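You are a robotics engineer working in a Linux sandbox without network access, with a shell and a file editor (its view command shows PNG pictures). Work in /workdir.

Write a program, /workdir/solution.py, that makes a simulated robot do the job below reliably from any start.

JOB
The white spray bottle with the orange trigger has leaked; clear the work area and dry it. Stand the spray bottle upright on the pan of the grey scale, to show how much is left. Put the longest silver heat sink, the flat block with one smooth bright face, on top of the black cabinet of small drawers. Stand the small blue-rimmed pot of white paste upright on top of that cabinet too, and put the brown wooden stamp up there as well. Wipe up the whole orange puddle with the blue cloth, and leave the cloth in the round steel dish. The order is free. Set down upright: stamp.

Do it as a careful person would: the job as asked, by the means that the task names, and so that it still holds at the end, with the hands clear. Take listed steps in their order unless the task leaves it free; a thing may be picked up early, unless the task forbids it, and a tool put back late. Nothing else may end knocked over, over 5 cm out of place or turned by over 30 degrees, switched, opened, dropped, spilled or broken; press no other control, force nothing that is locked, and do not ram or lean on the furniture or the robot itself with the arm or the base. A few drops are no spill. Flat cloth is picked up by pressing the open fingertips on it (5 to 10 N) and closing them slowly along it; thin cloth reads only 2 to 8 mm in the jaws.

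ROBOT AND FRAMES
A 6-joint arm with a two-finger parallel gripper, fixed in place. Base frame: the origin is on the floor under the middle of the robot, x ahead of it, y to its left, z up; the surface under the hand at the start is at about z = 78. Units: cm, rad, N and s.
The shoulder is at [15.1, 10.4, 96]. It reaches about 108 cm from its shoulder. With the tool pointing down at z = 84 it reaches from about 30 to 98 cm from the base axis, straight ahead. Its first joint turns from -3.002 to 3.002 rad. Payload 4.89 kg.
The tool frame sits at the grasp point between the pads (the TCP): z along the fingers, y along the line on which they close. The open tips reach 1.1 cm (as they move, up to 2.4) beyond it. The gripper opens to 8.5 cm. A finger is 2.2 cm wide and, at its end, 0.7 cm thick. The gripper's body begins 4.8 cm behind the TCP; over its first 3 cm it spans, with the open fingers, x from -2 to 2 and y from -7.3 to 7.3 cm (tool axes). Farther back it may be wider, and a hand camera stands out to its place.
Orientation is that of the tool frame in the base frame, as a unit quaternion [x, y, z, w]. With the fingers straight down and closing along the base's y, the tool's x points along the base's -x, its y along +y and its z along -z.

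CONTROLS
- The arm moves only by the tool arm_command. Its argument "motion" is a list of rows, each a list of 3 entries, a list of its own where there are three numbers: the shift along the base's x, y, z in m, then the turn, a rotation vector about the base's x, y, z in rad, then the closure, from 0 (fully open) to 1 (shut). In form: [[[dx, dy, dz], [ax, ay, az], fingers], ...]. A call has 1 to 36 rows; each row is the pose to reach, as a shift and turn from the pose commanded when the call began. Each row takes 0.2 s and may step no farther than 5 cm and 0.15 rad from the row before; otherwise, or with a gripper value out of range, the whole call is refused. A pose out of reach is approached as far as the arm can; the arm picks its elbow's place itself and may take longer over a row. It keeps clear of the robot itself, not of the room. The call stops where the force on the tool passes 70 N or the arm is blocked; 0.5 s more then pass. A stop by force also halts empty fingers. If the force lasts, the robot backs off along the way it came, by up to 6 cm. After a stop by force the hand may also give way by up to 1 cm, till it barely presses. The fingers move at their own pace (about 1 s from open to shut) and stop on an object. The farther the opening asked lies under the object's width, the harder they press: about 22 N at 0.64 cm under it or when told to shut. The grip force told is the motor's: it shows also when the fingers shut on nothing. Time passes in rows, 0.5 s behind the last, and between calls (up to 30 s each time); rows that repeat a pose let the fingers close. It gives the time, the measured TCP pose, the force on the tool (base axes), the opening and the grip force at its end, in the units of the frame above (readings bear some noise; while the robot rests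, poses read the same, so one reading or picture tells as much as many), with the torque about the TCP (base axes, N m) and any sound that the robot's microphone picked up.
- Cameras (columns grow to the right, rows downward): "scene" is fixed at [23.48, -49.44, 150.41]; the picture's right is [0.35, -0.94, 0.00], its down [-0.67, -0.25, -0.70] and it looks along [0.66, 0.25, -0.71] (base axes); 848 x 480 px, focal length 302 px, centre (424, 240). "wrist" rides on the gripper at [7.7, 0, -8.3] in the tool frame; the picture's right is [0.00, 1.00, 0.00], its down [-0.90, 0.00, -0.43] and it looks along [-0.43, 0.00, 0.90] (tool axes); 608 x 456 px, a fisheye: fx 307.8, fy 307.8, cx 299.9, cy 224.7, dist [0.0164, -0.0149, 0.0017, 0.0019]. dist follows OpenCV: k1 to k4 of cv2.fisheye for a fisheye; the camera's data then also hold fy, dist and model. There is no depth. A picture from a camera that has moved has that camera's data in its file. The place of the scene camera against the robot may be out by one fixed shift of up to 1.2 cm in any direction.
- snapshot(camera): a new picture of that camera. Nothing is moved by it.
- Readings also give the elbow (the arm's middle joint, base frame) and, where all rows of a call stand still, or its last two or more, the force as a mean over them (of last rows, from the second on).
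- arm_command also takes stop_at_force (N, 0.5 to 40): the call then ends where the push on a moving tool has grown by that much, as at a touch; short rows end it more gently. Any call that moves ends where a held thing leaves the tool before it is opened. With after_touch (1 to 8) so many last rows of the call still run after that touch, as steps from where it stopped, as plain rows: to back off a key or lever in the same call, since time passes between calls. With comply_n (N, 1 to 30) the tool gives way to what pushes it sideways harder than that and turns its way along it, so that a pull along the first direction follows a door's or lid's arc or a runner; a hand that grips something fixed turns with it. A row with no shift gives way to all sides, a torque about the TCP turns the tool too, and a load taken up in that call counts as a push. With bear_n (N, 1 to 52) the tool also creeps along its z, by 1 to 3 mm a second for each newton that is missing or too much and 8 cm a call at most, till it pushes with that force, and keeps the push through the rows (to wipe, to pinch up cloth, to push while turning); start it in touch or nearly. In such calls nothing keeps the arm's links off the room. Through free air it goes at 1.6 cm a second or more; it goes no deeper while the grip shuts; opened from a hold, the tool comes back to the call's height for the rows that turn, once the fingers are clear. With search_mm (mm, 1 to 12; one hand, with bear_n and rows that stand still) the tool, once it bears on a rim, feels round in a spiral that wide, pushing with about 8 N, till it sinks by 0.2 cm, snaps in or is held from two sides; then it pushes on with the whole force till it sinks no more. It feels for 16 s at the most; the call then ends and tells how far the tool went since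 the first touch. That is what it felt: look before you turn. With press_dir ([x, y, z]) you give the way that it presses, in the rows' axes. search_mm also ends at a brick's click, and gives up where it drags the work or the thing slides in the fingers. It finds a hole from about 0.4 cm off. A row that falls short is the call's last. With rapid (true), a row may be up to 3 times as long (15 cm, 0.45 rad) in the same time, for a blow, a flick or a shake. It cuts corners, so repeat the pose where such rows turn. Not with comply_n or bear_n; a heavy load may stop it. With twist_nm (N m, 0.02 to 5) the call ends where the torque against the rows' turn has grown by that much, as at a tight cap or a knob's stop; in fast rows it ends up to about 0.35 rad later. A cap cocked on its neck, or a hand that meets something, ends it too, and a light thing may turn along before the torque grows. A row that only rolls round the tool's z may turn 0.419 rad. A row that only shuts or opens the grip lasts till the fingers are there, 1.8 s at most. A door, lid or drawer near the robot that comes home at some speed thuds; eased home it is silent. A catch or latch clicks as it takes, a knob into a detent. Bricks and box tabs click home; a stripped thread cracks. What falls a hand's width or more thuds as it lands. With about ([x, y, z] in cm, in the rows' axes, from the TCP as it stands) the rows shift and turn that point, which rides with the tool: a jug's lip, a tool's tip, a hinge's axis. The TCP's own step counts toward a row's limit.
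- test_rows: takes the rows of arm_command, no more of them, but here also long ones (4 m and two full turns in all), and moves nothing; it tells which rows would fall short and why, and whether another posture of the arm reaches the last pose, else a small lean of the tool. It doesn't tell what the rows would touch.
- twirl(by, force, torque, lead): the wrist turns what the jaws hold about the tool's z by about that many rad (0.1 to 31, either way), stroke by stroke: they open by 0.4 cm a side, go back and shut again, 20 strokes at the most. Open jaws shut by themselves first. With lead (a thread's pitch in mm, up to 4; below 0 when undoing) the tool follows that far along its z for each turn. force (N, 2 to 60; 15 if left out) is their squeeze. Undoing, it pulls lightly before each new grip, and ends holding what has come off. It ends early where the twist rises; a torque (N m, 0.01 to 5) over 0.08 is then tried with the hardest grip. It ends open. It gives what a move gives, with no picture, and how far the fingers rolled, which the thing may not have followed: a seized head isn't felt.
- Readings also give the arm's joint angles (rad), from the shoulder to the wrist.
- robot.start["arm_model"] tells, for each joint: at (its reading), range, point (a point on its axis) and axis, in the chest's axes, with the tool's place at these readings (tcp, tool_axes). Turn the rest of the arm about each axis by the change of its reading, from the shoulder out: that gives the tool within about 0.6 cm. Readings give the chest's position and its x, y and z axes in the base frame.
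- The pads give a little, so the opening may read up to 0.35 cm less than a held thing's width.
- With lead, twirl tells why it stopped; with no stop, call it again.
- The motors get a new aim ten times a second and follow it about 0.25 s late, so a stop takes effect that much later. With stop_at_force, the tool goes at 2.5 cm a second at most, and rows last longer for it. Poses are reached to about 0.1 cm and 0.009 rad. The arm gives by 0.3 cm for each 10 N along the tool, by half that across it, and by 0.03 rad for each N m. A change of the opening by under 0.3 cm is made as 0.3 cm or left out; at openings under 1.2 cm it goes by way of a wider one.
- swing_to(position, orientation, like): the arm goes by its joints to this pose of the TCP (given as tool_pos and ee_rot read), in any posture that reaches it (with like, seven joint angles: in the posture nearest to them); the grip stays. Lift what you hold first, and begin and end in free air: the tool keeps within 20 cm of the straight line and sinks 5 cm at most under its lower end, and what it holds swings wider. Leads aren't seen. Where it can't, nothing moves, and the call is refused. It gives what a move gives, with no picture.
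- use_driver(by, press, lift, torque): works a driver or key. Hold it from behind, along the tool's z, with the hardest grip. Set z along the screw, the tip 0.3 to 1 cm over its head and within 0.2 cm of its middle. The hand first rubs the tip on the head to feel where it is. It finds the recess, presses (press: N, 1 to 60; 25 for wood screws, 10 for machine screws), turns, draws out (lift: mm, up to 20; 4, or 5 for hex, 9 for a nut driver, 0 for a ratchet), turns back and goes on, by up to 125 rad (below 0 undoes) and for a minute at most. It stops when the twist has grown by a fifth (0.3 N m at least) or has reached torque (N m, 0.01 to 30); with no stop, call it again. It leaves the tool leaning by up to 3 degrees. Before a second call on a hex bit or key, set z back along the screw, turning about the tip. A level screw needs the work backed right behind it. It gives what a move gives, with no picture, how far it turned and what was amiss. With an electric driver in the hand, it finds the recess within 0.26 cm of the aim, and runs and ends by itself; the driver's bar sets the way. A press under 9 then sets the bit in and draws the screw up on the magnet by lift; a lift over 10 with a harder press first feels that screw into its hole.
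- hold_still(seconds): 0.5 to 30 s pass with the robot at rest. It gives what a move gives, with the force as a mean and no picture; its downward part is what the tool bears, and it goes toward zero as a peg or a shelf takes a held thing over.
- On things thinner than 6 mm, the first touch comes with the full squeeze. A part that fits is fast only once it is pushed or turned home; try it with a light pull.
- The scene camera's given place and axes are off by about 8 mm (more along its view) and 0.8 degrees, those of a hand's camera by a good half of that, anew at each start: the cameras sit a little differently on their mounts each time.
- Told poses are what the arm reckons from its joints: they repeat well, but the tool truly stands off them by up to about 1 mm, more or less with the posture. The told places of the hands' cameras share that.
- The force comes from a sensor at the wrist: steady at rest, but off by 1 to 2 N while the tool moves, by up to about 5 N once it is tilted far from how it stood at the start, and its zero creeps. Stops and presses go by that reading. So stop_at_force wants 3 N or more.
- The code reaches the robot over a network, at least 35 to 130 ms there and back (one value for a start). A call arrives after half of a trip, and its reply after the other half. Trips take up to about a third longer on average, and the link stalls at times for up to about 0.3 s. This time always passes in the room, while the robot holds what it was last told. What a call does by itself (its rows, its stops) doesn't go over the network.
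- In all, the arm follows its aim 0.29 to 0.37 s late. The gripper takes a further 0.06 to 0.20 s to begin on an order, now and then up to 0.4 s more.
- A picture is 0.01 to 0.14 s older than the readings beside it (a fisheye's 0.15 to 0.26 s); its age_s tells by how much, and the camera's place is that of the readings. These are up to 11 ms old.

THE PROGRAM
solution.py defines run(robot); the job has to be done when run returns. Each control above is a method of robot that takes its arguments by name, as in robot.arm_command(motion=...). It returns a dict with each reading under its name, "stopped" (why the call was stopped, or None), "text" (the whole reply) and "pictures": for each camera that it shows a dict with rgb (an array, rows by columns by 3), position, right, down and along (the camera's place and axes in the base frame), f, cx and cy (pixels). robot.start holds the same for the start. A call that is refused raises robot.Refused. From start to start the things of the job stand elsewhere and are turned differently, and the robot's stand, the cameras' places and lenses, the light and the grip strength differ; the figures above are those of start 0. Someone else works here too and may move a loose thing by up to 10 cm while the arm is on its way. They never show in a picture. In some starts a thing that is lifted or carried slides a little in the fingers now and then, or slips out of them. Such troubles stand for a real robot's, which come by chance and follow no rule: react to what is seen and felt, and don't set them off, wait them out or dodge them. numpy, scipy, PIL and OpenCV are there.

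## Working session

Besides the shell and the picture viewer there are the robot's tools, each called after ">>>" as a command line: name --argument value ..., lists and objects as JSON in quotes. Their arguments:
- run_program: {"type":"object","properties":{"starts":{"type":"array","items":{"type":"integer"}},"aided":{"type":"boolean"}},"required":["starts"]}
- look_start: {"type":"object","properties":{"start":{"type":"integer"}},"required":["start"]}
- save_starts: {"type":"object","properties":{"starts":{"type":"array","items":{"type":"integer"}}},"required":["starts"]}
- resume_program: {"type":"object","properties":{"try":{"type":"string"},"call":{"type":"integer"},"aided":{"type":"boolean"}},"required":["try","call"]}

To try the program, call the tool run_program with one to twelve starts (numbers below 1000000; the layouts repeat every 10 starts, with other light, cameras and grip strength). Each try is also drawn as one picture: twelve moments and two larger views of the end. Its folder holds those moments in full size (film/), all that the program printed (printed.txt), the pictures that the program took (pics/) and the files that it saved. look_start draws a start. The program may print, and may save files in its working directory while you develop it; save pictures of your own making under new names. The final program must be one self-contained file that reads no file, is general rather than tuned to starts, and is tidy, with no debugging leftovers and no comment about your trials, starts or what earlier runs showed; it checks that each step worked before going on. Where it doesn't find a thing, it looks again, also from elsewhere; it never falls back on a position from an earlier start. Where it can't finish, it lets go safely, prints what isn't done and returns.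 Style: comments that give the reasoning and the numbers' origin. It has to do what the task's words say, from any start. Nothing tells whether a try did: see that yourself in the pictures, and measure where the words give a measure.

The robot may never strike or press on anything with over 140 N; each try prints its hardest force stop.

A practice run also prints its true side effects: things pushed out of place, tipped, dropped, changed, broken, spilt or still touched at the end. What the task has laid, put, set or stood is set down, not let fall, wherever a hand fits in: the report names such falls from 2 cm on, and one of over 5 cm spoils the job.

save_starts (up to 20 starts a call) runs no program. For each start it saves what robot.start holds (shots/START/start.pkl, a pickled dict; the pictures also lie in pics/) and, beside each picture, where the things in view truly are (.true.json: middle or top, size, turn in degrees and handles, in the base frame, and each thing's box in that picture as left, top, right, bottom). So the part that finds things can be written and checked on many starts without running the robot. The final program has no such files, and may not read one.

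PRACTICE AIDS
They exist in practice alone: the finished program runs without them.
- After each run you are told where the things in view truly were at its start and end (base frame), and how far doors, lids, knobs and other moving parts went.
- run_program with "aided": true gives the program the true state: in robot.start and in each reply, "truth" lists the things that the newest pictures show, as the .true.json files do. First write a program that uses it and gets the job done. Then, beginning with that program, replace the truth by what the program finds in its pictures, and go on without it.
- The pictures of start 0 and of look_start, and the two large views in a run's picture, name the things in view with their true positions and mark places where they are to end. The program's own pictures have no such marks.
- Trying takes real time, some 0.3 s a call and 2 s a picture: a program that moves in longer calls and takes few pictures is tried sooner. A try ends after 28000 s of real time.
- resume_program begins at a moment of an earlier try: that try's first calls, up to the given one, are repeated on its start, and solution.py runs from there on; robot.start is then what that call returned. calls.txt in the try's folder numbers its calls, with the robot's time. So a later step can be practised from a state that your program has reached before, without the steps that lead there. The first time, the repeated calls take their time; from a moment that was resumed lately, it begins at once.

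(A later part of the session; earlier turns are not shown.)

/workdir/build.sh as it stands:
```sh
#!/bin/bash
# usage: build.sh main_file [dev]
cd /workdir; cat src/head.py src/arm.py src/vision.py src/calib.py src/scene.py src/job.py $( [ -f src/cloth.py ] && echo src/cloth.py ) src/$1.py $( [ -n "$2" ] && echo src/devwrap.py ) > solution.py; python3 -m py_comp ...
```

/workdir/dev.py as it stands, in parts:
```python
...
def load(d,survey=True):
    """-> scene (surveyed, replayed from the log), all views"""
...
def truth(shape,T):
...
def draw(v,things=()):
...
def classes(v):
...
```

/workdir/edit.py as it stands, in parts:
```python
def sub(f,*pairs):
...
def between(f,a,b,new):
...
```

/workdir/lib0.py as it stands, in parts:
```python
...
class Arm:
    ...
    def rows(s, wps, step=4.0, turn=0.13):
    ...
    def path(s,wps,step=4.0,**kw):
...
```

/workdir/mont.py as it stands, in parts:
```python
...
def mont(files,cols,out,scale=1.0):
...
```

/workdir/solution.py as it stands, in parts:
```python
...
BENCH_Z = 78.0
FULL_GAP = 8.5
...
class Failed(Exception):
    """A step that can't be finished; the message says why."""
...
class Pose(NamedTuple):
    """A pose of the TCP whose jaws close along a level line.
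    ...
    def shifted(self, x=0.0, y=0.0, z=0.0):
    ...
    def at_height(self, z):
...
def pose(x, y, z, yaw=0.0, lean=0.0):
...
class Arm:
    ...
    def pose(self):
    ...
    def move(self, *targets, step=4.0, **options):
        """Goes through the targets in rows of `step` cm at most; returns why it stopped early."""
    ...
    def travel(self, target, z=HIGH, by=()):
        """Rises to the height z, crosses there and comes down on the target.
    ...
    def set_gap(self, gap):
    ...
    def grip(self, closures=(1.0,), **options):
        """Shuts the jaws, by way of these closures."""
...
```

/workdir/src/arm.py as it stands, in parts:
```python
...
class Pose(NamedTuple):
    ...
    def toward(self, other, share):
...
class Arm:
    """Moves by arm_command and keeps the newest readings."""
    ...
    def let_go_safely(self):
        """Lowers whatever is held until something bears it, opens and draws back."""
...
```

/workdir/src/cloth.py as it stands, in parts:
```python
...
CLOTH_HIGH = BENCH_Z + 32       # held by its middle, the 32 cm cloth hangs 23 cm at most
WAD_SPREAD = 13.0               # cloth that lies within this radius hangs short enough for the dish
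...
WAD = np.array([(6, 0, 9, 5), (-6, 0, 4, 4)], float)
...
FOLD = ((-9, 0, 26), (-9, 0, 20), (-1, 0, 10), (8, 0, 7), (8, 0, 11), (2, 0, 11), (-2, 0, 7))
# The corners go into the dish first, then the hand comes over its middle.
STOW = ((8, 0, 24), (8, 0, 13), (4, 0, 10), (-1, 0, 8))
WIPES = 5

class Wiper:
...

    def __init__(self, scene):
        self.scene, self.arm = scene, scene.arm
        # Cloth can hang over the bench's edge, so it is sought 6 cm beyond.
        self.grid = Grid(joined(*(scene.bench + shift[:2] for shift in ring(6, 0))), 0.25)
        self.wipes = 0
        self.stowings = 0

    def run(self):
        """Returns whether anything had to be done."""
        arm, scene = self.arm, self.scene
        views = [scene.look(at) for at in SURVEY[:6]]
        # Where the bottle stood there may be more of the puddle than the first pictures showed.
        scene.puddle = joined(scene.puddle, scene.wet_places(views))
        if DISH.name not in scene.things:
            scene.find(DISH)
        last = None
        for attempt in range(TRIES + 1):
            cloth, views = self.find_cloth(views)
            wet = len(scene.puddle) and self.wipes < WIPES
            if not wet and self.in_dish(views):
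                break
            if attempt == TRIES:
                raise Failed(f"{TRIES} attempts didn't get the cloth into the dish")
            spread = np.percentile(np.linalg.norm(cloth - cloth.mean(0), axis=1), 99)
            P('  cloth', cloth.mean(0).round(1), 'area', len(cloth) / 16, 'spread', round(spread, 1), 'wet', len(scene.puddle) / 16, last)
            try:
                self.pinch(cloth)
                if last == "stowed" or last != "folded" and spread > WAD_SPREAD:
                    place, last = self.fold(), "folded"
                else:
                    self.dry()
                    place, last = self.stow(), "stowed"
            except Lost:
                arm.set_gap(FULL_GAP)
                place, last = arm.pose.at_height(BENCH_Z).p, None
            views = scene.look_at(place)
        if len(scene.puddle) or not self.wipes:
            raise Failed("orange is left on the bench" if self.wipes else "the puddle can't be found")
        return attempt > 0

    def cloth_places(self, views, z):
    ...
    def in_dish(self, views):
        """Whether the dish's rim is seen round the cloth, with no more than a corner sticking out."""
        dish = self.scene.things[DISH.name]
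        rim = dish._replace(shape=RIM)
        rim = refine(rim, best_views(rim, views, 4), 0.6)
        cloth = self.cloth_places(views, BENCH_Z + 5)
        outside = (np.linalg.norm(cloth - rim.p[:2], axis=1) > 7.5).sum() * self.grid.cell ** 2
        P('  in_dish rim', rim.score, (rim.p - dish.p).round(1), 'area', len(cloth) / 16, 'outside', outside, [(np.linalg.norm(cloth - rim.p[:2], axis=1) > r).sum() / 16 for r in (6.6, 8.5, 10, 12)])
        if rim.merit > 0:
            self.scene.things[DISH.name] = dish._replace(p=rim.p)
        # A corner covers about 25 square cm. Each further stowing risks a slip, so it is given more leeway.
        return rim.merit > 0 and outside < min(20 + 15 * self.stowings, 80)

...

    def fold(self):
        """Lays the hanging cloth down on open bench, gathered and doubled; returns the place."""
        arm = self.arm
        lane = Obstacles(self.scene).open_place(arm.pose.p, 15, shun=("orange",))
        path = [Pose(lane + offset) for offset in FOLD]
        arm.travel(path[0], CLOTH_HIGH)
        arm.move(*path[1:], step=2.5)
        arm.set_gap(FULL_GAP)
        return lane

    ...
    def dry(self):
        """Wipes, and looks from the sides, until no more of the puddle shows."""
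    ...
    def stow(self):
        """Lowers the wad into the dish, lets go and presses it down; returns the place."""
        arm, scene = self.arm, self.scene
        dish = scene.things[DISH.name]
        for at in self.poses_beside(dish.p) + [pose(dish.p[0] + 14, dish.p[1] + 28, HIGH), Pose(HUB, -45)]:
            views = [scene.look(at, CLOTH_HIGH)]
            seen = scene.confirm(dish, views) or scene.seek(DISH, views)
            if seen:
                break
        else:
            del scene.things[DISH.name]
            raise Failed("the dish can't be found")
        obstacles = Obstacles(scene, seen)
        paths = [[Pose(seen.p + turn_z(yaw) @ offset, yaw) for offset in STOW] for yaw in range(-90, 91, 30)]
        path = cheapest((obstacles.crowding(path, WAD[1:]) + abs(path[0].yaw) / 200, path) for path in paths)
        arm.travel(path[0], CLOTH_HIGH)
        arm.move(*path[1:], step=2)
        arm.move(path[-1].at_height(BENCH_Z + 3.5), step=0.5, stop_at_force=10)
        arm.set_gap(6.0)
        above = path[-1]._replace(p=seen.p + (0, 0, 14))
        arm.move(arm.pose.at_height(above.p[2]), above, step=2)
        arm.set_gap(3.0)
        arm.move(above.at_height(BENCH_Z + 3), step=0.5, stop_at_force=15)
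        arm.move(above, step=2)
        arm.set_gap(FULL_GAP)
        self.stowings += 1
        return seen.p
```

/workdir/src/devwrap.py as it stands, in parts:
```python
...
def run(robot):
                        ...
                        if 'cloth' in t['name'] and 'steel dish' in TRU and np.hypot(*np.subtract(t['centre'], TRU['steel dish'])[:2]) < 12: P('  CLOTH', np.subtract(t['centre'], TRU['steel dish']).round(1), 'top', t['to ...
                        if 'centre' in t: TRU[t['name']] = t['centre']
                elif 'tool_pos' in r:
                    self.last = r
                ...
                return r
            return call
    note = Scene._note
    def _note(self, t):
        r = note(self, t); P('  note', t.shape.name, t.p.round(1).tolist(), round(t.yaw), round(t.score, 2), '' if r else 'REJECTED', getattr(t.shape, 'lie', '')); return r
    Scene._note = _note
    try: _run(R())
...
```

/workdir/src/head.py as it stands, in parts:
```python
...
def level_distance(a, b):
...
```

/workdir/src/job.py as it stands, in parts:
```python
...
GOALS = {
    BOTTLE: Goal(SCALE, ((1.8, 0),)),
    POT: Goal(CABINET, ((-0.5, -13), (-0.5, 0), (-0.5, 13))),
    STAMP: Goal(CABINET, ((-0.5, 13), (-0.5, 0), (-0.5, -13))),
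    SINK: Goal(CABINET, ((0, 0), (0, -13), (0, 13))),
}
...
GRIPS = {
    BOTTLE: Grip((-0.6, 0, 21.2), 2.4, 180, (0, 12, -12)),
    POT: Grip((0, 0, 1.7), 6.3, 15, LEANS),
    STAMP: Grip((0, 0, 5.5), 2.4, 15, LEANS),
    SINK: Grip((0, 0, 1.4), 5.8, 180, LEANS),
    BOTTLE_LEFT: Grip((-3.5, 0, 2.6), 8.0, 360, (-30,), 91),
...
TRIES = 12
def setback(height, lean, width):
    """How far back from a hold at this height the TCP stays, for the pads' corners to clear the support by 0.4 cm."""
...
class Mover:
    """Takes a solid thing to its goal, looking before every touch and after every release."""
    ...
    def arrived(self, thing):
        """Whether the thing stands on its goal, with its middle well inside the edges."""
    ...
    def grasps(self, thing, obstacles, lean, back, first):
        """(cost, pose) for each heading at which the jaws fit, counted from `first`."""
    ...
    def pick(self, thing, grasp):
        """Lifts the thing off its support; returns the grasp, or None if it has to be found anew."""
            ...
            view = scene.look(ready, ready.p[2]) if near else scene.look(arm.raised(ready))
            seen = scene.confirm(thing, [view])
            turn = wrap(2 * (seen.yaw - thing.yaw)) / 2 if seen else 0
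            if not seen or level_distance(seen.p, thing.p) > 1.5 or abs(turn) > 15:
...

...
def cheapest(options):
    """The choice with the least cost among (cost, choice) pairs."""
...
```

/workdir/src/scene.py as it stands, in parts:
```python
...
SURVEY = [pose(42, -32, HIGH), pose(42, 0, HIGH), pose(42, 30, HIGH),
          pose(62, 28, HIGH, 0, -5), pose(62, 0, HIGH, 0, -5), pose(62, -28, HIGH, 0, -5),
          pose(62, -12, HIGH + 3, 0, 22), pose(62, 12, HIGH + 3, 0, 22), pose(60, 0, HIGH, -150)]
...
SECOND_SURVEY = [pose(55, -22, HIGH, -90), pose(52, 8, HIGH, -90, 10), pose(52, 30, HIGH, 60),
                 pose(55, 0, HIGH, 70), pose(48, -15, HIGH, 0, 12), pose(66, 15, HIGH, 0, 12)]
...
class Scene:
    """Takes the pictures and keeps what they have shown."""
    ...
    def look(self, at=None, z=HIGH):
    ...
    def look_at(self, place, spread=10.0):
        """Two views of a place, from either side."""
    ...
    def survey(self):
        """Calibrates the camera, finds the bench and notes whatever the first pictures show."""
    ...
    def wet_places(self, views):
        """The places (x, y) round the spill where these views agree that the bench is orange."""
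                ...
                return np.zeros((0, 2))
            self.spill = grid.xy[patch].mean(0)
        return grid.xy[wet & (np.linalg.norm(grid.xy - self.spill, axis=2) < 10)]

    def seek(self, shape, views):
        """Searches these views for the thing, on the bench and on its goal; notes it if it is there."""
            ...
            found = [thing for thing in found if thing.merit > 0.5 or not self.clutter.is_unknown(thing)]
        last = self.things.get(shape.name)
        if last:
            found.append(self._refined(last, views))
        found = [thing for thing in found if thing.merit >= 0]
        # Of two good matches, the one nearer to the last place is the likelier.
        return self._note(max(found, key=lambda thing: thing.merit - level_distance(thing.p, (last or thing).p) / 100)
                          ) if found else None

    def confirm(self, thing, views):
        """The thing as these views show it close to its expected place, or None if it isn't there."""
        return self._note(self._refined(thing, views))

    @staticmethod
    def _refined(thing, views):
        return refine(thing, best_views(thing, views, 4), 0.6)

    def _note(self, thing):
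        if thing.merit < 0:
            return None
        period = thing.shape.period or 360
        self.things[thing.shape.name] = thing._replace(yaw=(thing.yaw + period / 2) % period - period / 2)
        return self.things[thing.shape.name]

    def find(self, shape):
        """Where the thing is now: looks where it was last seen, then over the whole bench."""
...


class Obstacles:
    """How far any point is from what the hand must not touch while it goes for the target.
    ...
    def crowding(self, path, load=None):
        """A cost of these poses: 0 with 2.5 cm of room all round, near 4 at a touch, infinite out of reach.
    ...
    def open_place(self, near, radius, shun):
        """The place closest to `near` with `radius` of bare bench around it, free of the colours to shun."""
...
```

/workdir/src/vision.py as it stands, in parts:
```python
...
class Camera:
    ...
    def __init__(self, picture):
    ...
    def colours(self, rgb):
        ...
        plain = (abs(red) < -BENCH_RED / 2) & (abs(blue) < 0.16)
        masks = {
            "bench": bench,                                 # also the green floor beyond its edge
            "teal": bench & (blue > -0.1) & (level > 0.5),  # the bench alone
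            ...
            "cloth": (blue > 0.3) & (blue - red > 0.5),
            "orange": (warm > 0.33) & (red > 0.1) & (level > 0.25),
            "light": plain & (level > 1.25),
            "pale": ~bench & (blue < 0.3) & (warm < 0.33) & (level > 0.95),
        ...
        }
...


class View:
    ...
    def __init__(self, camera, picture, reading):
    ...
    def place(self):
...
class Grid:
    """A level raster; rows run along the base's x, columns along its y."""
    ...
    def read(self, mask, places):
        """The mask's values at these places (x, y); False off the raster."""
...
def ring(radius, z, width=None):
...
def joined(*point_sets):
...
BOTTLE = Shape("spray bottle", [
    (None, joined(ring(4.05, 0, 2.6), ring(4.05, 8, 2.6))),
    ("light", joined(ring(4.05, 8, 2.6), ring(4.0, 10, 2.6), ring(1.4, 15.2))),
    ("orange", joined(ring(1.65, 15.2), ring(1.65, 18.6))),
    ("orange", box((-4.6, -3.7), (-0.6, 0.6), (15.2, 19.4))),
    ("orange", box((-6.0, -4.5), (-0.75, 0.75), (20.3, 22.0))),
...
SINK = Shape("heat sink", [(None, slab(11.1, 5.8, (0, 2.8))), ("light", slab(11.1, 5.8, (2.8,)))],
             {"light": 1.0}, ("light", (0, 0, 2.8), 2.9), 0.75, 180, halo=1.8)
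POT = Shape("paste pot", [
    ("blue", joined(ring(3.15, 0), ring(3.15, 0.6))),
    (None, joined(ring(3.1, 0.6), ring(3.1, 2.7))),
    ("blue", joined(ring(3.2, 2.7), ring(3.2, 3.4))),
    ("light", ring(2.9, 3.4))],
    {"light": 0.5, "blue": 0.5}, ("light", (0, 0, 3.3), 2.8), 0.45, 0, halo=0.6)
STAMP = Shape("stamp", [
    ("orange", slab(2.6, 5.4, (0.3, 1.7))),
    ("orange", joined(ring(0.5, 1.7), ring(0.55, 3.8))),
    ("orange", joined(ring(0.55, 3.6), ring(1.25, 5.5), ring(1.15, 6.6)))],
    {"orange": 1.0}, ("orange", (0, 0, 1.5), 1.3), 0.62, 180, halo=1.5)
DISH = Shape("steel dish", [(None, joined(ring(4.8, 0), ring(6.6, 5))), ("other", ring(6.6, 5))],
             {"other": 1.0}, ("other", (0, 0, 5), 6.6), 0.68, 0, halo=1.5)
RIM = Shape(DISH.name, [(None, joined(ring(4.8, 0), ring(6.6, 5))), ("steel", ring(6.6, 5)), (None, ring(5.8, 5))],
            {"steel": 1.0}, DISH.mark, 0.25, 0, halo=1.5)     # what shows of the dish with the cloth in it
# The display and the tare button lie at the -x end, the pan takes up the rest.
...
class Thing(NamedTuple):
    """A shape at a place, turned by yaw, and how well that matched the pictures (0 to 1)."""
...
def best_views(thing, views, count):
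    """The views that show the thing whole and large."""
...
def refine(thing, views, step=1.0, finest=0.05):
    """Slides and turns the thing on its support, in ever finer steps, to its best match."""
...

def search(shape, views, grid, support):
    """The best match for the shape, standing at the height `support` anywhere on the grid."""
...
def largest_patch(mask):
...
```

View /workdir/v/a.png

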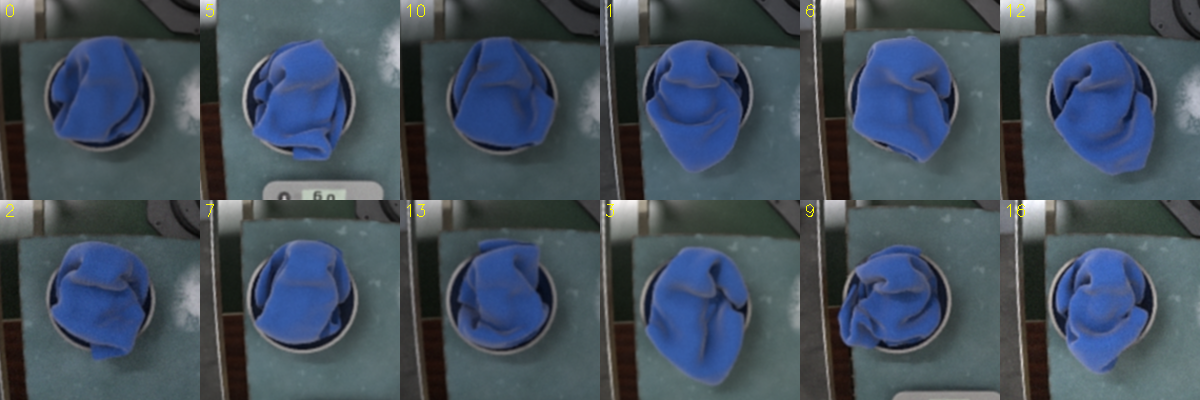

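```bash
cd /workdir && cat > t11.py <<'E'
from dev import *
P=print
for s in (0,5,10,1,6,12,2,7,13,3,9,16):
    L=pickle.load(open(f'runs/018_start{s}/log.pkl','rb')); o=[]
    for r in (L['views'][-3],L['views'][-1]):
        t=[t for t in r['truth'] if 'cloth' in t['name']][0]; b=np.array(t['corners'])[:,:2]-t['centre'][:2]
        o.append(f"top {t['top_z']-78:.1f} mid {t['centre'][2]-78:.1f} rad {np.linalg.norm(b,axis=1).max():.1f}")
    print(s,o)
for s in (30,31,32,35,38):
    sc,V=load(f'017_start{s}',False); o=[]
    for k,v in enumerate(V[:-1]):
        if v.tag=='look_at' and V[k+1].tag=='look_at':
            c=np.append(v.T['microfibre cloth']['centre'][:2],78); d=np.append(v.T['steel dish']['centre'][:2],78)
            t=Thing(RIM,c); t=refine(t,best_views(t,V[k:k+2],4),.6); o.append((round(level_distance(c,d)),round(t.score,2),round(level_distance(t.p,c),1)))
    print(s,o)
E
python3 t11.py; grep -B3 -A1 "REJECTED" runs/017_start38/log.txt runs/017_start32/log.txt | cut -c1-170; grep -h "note" runs/017_start3*/log.txt | awk '{k=$2; z=($0 ~ /, 78.0\]/)?"bench":"up"; s=$NF; if(s=="REJECTED") next; print k,z,s}' | sort -k1,2 -k3n | awk '{k=$1" "$2; if(k!=p){if(p)print p,n,a; a="";n=0} p=k; n++; if(n<=5)a=a" "$3} END{print p,n,a}'
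```

```text
0 ['top 10.0 mid 4.3 rad 6.9', 'top 9.2 mid 3.9 rad 6.9']
5 ['top 9.9 mid 4.4 rad 8.0', 'top 9.2 mid 3.9 rad 7.6']
10 ['top 8.6 mid 4.2 rad 7.2', 'top 8.2 mid 3.9 rad 7.1']
1 ['top 10.1 mid 4.5 rad 9.6', 'top 9.3 mid 4.1 rad 9.5']
6 ['top 10.7 mid 4.8 rad 8.3', 'top 9.5 mid 4.4 rad 8.0']
12 ['top 9.5 mid 4.3 rad 9.6', 'top 9.2 mid 4.0 rad 9.8']
2 ['top 10.7 mid 4.8 rad 7.9', 'top 9.6 mid 4.2 rad 7.6']
7 ['top 10.5 mid 4.7 rad 6.8', 'top 9.6 mid 4.2 rad 6.9']
13 ['top 10.7 mid 4.8 rad 6.9', 'top 9.6 mid 4.1 rad 7.2']
3 ['top 9.9 mid 4.6 rad 10.2', 'top 8.7 mid 3.9 rad 10.1']
9 ['top 9.6 mid 4.1 rad 7.9', 'top 9.1 mid 3.8 rad 7.8']
16 ['top 9.7 mid 4.4 rad 8.8', 'top 8.9 mid 3.9 rad 8.8']
30 [(73, 0.03, 0.8), (1, 0.46, 1.4)]
31 [(76, 0.03, 0.9), (2, 0.25, 2.7), (2, 0.39, 2.5), (31, 0.03, 1.2), (0, 0.3, 1.1), (0, 0.26, 0.9), (60, 0.03, 0.4), (2, 0.37, 0.8)]
32 [(73, 0.03, 1.0), (1, 0.4, 1.0), (1, 0.36, 1.3), (1, 0.34, 1.3)]
35 [(74, 0.03, 0.8), (2, 0.46, 2.5)]
38 [(78, 0.03, 0.8), (1, 0.39, 1.7)]
runs/017_start38/log.txt-  note spray bottle [33.4, -22.2, 78.0] 121 0.64  
runs/017_start38/log.txt-#43 64s travel<pick<deliver [33.7, -22.7, 108.2] Fz 0.0 gap 8.51  
runs/017_start38/log.txt-#45 view 14 pick<deliver
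runs/017_start38/log.txt:  note spray bottle [33.5, -22.3, 78.0] 120 0.48 REJECTED 
runs/017_start38/log.txt-#46 68s travel<look_at<find [24.4, -32.2, 123.0] Fz -0.5 gap 8.51  
--
runs/017_start32/log.txt-#68 102s travel<pick<deliver [61.5, 20.7, 88.9] Fz 0.1 gap 8.48  
runs/017_start32/log.txt-#70 view 20 pick<deliver
runs/017_start32/log.txt-  TRUE thermal paste pot [65.0, 20.6, 79.7] -> [69.5, 27.9, 79.7] yaw -140.0 tilt 0 
runs/017_start32/log.txt:  note paste pot [66.1, 23.7, 78.0] 0 0.14 REJECTED 
runs/017_start32/log.txt-#71 106s travel<look_at<find [56.2, 10.7, 123.0] Fz -0.2 gap 8.48  
cabinet bench 20  0.76 0.78 0.79 0.8 0.8
heat bench 52  0.88 0.89 0.89 0.91 0.91
heat up 22  0.74 0.76 0.76 0.77 0.77
paste bench 42  0.66 0.66 0.68 0.7 0.73
paste up 22  0.79 0.81 0.81 0.81 0.82
scale bench 20  0.8 0.81 0.83 0.83 0.84
spray bench 45  0.64 0.66 0.72 0.75 0.75
spray up 22  0.75 0.75 0.77 0.78 0.78
stamp bench 40  0.8 0.8 0.81 0.81 0.81
stamp up 22  0.78 0.79 0.8 0.8 0.81
steel bench 25  0.8 0.81 0.81 0.82 0.83
```

```bash
cd /workdir && sed -n '/view 11/,/view 19/p' runs/017_start38/log.txt | cut -c1-130 | grep -v "^#.*view" | head -24; cat > t11.py <<'E'
from dev import *
sc,V=load('017_start38',False); ims=[]
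for k in (13,14,18):
    v=V[k]; t=truth(BOTTLE,V[13].T); t=refine(t,[v],.6); print(k,v.tag,t.score,t.p,t.yaw)
    ims+= [draw(v,[t]),classes(v)]
mont(ims[0::2]+ims[1::2],3,'v/a.png',.7)
E
python3 t11.py
```

```text
#37 56s travel<look_at<find [24.4, -32.3, 123.0] Fz 0.0 gap 8.51  
  note spray bottle [33.4, -22.3, 78.0] 120 0.78  
#40 62s travel<pick<deliver [33.8, -22.9, 123.0] Fz -0.4 gap 8.51  
  note spray bottle [33.4, -22.2, 78.0] 121 0.64  
#43 64s travel<pick<deliver [33.7, -22.7, 108.2] Fz 0.0 gap 8.51  
  note spray bottle [33.5, -22.3, 78.0] 120 0.48 REJECTED 
#46 68s travel<look_at<find [24.4, -32.2, 123.0] Fz -0.5 gap 8.51  
#49 72s travel<look_at<find [25.8, -11.5, 123.0] Fz 0.1 gap 8.51  
  note spray bottle [33.5, -22.3, 78.0] 120 0.78  
#52 76s travel<pick<deliver [33.8, -22.8, 122.9] Fz 0.1 gap 8.51  
  note spray bottle [33.3, -22.1, 78.0] 122 0.72  
#55 79s travel<pick<deliver [33.7, -22.6, 108.2] Fz 0.3 gap 8.51  
  note spray bottle [33.4, -22.2, 78.0] 120 0.66  
#58 85s pick<deliver [33.6, -22.7, 99.2] Fz 0.2 gap 8.51  
#59 86s grip<pick<deliver [33.6, -22.7, 99.2] Fz 0.1 gap 2.41  
#60 88s pick<deliver [33.7, -22.7, 104.7] Fz -5.6 gap 2.41  
#61 93s travel<deliver [67.3, -31.0, 107.9] Fz -5.2 gap 2.41  
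13 pick<deliver 0.6210672709993842 [ 33.7  -21.92  78.  ] 124.26400008299218
14 pick<deliver 0.4836240046607541 [ 33.79 -21.93  78.  ] 120.00000000000001
18 pick<deliver 0.6493167547344051 [ 33.72 -21.8   78.  ] 119.28933331950131
```

View /workdir/v/a.png

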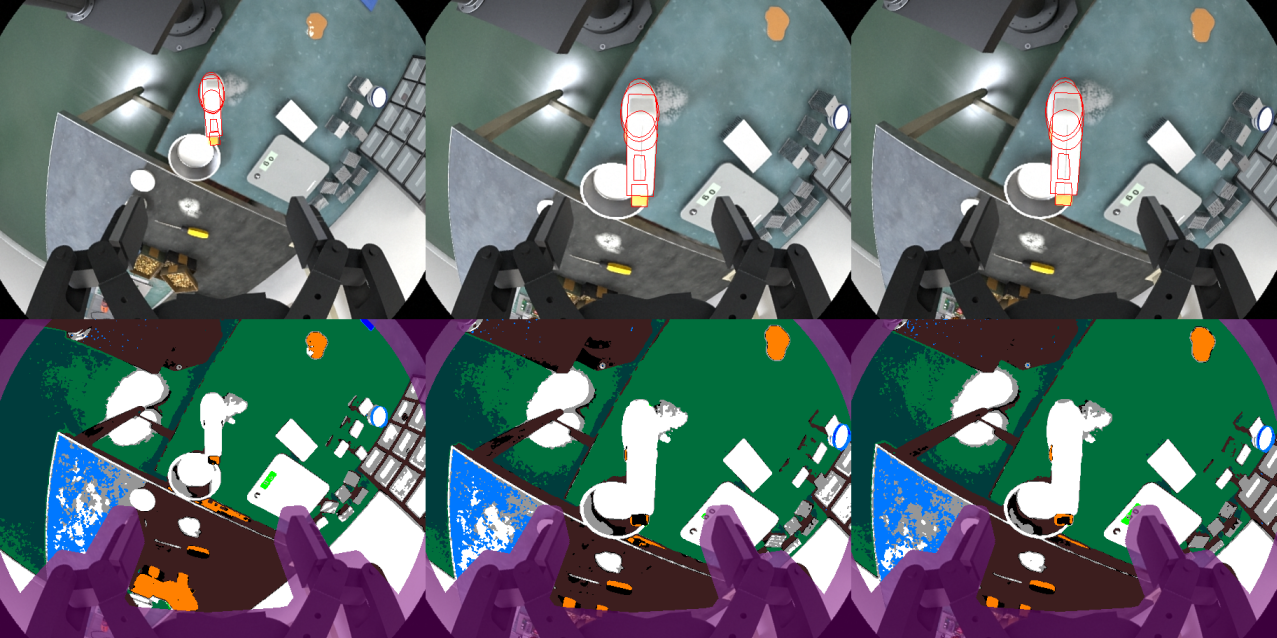

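```bash
cd /workdir && cat > e3.py <<'E'
from edit import *
sub('src/vision.py',('''            "orange": (warm > 0.33) & (red > 0.1) & (level > 0.25),
''','''            "orange": (warm > 0.33) & (level > 0.25) & ((red > 0.1) | glaring & (red > -0.08)),
'''),('''        masks = {
''','''        glaring = rgb[..., 0] > 240                         # there the red can't rise any further
        masks = {
'''),('DISH.mark, 0.25, 0, halo=1.5)','DISH.mark, 0.12, 0, halo=1.5)'))
between('src/cloth.py','# The corners go into','WIPES = 5','''# The wad hangs wider than the dish. Circling on the way down draws each corner over the rim in turn.
STOW = [(5 * math.cos(2 * math.pi * turn) - 1, 5 * math.sin(2 * math.pi * turn), 22 - 2.5 * turn)
        for turn in np.linspace(0, 4, 33)] + [(-1.5, 0, 9)]
''')
between('src/cloth.py','    def __init__(self, scene):','    def fold(self):','''    def __init__(self, scene):
        self.scene, self.arm = scene, scene.arm
        # Cloth can hang over the bench's edge, so it is sought 6 cm beyond.
        self.grid = Grid(joined(*(scene.bench + shift[:2] for shift in ring(6, 0))), 0.25)
        cloth = self.cloth_places(scene.views, BENCH_Z)
        self.place = middle_of(cloth if len(cloth) else scene.bench)        # where the cloth was last
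        self.wipes = 0
        self.stowings = 0

    def run(self):
        """Returns whether anything had to be done."""
        arm, scene = self.arm, self.scene
        if DISH.name not in scene.things:
            scene.find(DISH)
        # Where the bottle stood there may be more of the puddle than the first pictures showed.
        views = [scene.look(at) for at in SECOND_SURVEY] if scene.spill is None else scene.look_at(scene.spill)
        scene.puddle = joined(scene.puddle, scene.wet_places(views))
        last = None
        for attempt in range(TRIES + 1):
            cloth, views = self.find_cloth()
            wet = len(scene.puddle) and self.wipes < WIPES
            if not wet and self.in_dish(views):
                break
            if attempt == TRIES:
                raise Failed(f"{TRIES} attempts didn't get the cloth into the dish")
            spread = np.percentile(np.linalg.norm(cloth - self.place[:2], axis=1), 99)
            P('  cloth', self.place.round(1), cloth.mean(0).round(1), 'area', len(cloth) / 16, 'spread', round(spread, 1), 'wet', len(scene.puddle) / 16, last)
            try:
                self.pinch(cloth)
                if last == "stowed" or last != "folded" and spread > WAD_SPREAD:
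                    self.place, last = self.fold(), "folded"
                else:
                    self.dry()
                    self.place, last = self.stow(), "stowed"
            except Lost:
                arm.set_gap(FULL_GAP)
                self.place, last = arm.pose.at_height(BENCH_Z).p, None
        if last == "stowed":
            self.tamp()
        if len(scene.puddle) or not self.wipes:
            raise Failed("orange is left on the bench" if self.wipes else "the puddle can't be found")
        return attempt > 0

    def cloth_places(self, views, z):
        """The places (x, y) at the height z that the cloth covers from all sides."""
        share, seen = self.grid.share(views, "cloth", z)
        blue = ndimage.binary_opening((share > 0.6) & (seen >= 2), iterations=2)
        patch = ndimage.binary_fill_holes(largest_patch(blue))
        return self.grid.xy[patch & (patch.sum() * self.grid.cell ** 2 > 50)]   # the tightest wad covers twice that

    def find_cloth(self):
        """The cloth's places and the views that show it: looks where it was last, then over the whole bench."""
        for poses in ((), SURVEY[:6], SECOND_SURVEY):
            if poses:
                cloth = self.cloth_places([self.scene.look(at) for at in poses], BENCH_Z + 2)
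                if not len(cloth):
                    continue
                self.place = middle_of(cloth)
            views = self.scene.look_at(self.place)
            cloth = self.cloth_places(views, BENCH_Z + 2)
            # Farther off than someone would move it, a part of it may be out of the pictures.
            if len(cloth) and level_distance(middle_of(cloth), self.place) < 12:
                self.place = middle_of(cloth)
                return cloth, views
        raise Failed("the cloth can't be found")

    def in_dish(self, views):
        """Whether the dish's rim is seen round the cloth, with no more than a corner sticking out."""
        dish = self.scene.things[DISH.name]
        rim = dish._replace(shape=RIM)
        rim = refine(rim, best_views(rim, views, 4), 0.6)
        cloth = self.cloth_places(views, BENCH_Z + 5)
        outside = (np.linalg.norm(cloth - rim.p[:2], axis=1) > 7.5).sum() * self.grid.cell ** 2
        P('  in_dish rim', round(rim.score, 2), (rim.p - dish.p).round(1), 'area', len(cloth) / 16, 'outside', outside)
        if rim.merit < 0:       # someone has moved the dish
            self.scene.seek(DISH, views)
            return False
        self.scene.things[DISH.name] = dish._replace(p=rim.p)
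        # A corner covers about 25 square cm. Each further stowing is a risk, so it is given more leeway.
        return len(cloth) and outside < min(15 + 15 * self.stowings, 60)

    def pinch(self, cloth):
        """Presses the open fingertips on the cloth's middle, shuts them slowly along it and lifts it."""
        arm, dish = self.arm, self.scene.things[DISH.name]
        if level_distance(self.place, dish.p) < 5:
            at, gap = Pose(dish.p), 6.0         # the dish's floor is 9.6 cm wide
        else:
            obstacles = Obstacles(self.scene)
            places = [self.place[:2], *cloth[::len(cloth) // 40]]
            poses = [pose(*place, BENCH_Z, yaw) for place in places for yaw in (0, 45, -45, -90)]
            at, gap = cheapest((obstacles.crowding([at.shifted(z=z) for z in (2.5, 8, 16)]) + abs(at.yaw) / 100
                                + level_distance(at.p, self.place) / 5, at) for at in poses), FULL_GAP
        arm.set_gap(gap)
        arm.travel(at.shifted(z=12), CLOTH_HIGH)
        if not (arm.move(at.shifted(z=6), step=1, stop_at_force=6) or arm.move(at, step=0.4, stop_at_force=6)):
            raise Failed("the bench isn't felt under the cloth")
        arm.grip([arm.closure] * 3 + np.linspace(arm.closure, 1, 11)[1:].tolist() + [1.0] * 3, bear_n=8)
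        arm.move(at.at_height(CLOTH_HIGH), step=3)
        if not arm.holding:
            raise Lost

''')
between('src/cloth.py','        path = cheapest((obstacles.crowding(path, WAD[1:])',None,'''        path = cheapest((obstacles.crowding(path[::3], WAD[1:]) + abs(path[0].yaw) / 200, path) for path in paths)
        arm.travel(path[0], CLOTH_HIGH)
        arm.move(*path[1:], step=3)
        arm.move(path[-1].at_height(BENCH_Z + 3.5), step=0.5, stop_at_force=10)
        arm.set_gap(6.0)
        arm.move(arm.pose.shifted(z=9), step=2)
        arm.set_gap(FULL_GAP)
        self.stowings += 1
        return seen.p

    def tamp(self):
        """Presses the wad down into the dish."""
        arm, floor = self.arm, Pose(self.scene.things[DISH.name].p)
        arm.travel(floor.shifted(z=14), CLOTH_HIGH)
        arm.set_gap(3.0)
        arm.move(floor.shifted(z=3), step=0.5, stop_at_force=15)
        arm.move(floor.shifted(z=14), step=2)
        arm.set_gap(FULL_GAP)


def middle_of(places):
    """The point of the bench halfway between the extremes of these places (x, y)."""
    return np.append((places.min(0) + places.max(0)) / 2, BENCH_Z)


''')
sub('src/cloth.py',('Lowers the wad into the dish, lets go and presses it down; returns','Lowers the wad into the dish and lets go; returns'))
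sub('src/scene.py',('self.spill = grid.xy[patch].mean(0)','self.spill = np.append(grid.xy[patch].mean(0), BENCH_Z)'),('grid.xy - self.spill, axis=2','grid.xy - self.spill[:2], axis=2'))
between('src/scene.py','        last = self.things.get(shape.name)\n        if last:\n            found.append','    def find(self, shape):','''        last = self.things.get(shape.name)
        if last:
            found.append(settled(last, views))
        found = [thing for thing in found if thing.merit >= 0]
        if not found:
            return None
        # Of two good matches, the one nearer to the last place is the likelier.
        return self.note(max(found, key=lambda thing: thing.merit - level_distance(thing.p, (last or thing).p) / 100))

    def confirm(self, thing, views, least=0.0):
        """The thing as these views show it close to its expected place, or None if its merit is under `least`."""
        thing = settled(thing, views)
        P('  confirm', thing.shape.name, round(thing.score, 2), '' if thing.merit >= least else 'REJECTED')
        return self.note(thing) if thing.merit >= least else None

    def note(self, thing):
        period = thing.shape.period or 360
        self.things[thing.shape.name] = thing._replace(yaw=(thing.yaw + period / 2) % period - period / 2)
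        return self.things[thing.shape.name]

''')
sub('src/vision.py',('''def search(shape, views''','''def settled(thing, views):
    """The best match close to the thing's expected place."""
    return refine(thing, best_views(thing, views, 4), 0.6)


def search(shape, views'''))
sub('src/cloth.py',('''        rim = dish._replace(shape=RIM)
        rim = refine(rim, best_views(rim, views, 4), 0.6)
''','''        rim = settled(dish._replace(shape=RIM), views)
'''))
sub('src/job.py',('''            seen = scene.confirm(thing, [view])
''','''            seen = scene.confirm(thing, [view], -0.3)       # it has been told apart; this is about its place
'''))
sub('src/devwrap.py',('note = Scene._note','note = Scene.note; NM = {v: k for k, v in globals().items() if isinstance(v, Shape)}'),("P('  note', t.shape.name,","P('  note', NM[t.shape],"),(", '' if r else 'REJECTED', getattr(t.shape, 'lie', '')",""),('Scene._note = _note','Scene.note = _note'))
E
python3 e3.py && ./build.sh main dev && cat > t11.py <<'E'
from dev import *
sc,V=load('017_start38',False); ims=[]
for k in (13,14,18):
    v=V[k]; t=truth(BOTTLE,V[13].T); t=refine(t,[v],.6); print(k,v.tag,t.score,t.p,t.yaw)
E
python3 t11.py; python3 -m pyflakes solution.py 2>&1 | head
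```

```text
1452 solution.py
13 pick<deliver 0.7646708251008851 [ 33.73 -21.98  78.  ] 122.84266672199479
14 pick<deliver 0.8385700474007491 [ 33.75 -21.87  78.  ] 120.0
18 pick<deliver 0.8465552854973897 [ 33.75 -21.87  78.  ] 120.0
python3.13: No module named pyflakes
```

```bash
cd /workdir && cat > src/stress.py <<'E'
MODE, DROPS = 'path', 2
def run(robot):
    arm = Arm(robot); scene = Scene(arm); scene.survey()
    rng = np.random.default_rng(int(robot.start["pictures"]["wrist"]["rgb"].sum()))
    plain = arm.command; state = dict(left=0, shape=None)
    def command(rows, **options):
        f = sys._getframe(1); names = []
        while f: names.append(f.f_code.co_name); f = f.f_back
        if MODE == 'path' and arm.holding and state['left'] and names[1:3] == ['travel', 'deliver'] and len(rows) > 4:
            state['left'] -= 1
            k = int(rng.integers(1, len(rows))); rows = [list(r) for r in rows[:k + 3]]
            for r in rows[k:]: r[2] = max(0, 1 - (arm.gap + 1.5) / 8.5)
            P('  DROP', state['shape'].name, (arm.pose.p + np.array(rows[k][0]) * 100).round(1).tolist())
            arm.reading = robot.arm_command(motion=rows); arm.holding = False
            raise Lost
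        return plain(rows, **options)
    arm.command = command
    def tip(mover):
        thing = scene.find(mover.shape); ob = Obstacles(scene, thing); grip = GRIPS[thing.shape]
        lean = {BOTTLE: 0}.get(thing.shape, 35)
        g = mover.pick(thing, cheapest(list(mover.grasps(thing, ob, lean, setback(grip.hold[2], lean, grip.width), thing.yaw))))
        if not g: return
        place = ob.open_place(np.array([rng.uniform(45, 68), rng.uniform(-15, 30), 78]), 12, ('orange', 'cloth'))
        for _ in range(200):
            to = Pose(place + (0, 0, 24 if thing.shape is BOTTLE else rng.uniform(14, 22)), rng.uniform(-150, 150), rng.uniform(-40, 40) if thing.shape is BOTTLE else rng.uniform(-85, -20))
            if thing.shape is BOTTLE and abs(to.lean) < 22: continue
            if ob.crowding([to, to.shifted(z=10), g.at_height(112).toward(to.at_height(112), .5)]) < .5: break
        arm.travel(to, 112); arm.set_gap(FULL_GAP); P('  DROP', thing.shape.name, to)
        scene.things[thing.shape.name] = thing._replace(p=np.append(arm.pose.p[:2], 78))
    for shape in GOALS:
        state.update(left=DROPS, shape=shape); mover = Mover(scene, shape)
        if MODE == 'tip':
            try: tip(mover)
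            except Lost: arm.set_gap(FULL_GAP)
        try: mover.run()
        except (Failed, robot.Refused) as error:
            P('  FAILED', shape.name, error); print('FAILED', shape.name, error); arm.let_go_safely()
    for shape in GOALS:
        try: P('  FINAL', shape.name, Mover(scene, shape).arrived(scene.find(shape)))
        except Failed as error: P('  FINAL', shape.name, error)
E
./build.sh stress dev; cat > drops.py <<'E'
import sys,re,glob
for f in sorted(glob.glob(f'runs/{sys.argv[1]}_start*/log.txt')):
    L=open(f).read().split('\n'); out=[]
    TN={'spray':'bottle','heat':'long heat','paste':'paste pot','stamp':'stamp'}
    for i,l in enumerate(L):
        if l.startswith('  DROP') or 'left the tool' in l:
            name=TN.get(l.split()[1]) if 'DROP' in l else ''
            res=[]
            for m in L[i+1:]:
                if m.startswith('  note') or m.startswith('  FAILED') or m.startswith('  DROP'): res.append(m.strip()[:60].replace('note ','')); break
                g=re.search(r'TRUE (.*?) \[.*-> (\[.*?\]) yaw \S+ tilt (\S+)',m)
                if g: res=[r for r in res if not r.startswith(g[1][-6:])]+[f'{g[1][-6:]} {g[2]} t{g[3]}']
            at=re.search(r'\[.*?\]',l)[0]
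            out.append((l.split()[1] if 'DROP' in l else 'SLIP')+' '+at+' => '+' | '.join(res))
        elif 'FAILED' in l or 'Error' in l or ('FINAL' in l and 'True' not in l): out.append(l.strip()[:150])
    print(f[5:-8])
    for o in out:
        if len(sys.argv)>2 or not re.search(r'=> \S+ ?\S* \[[^|]*\] t[012] \| (BOTTLE|POT|STAMP|SINK) ',o): print('   ',o.replace(', ',','))
E
```

```text
1463 solution.py
```

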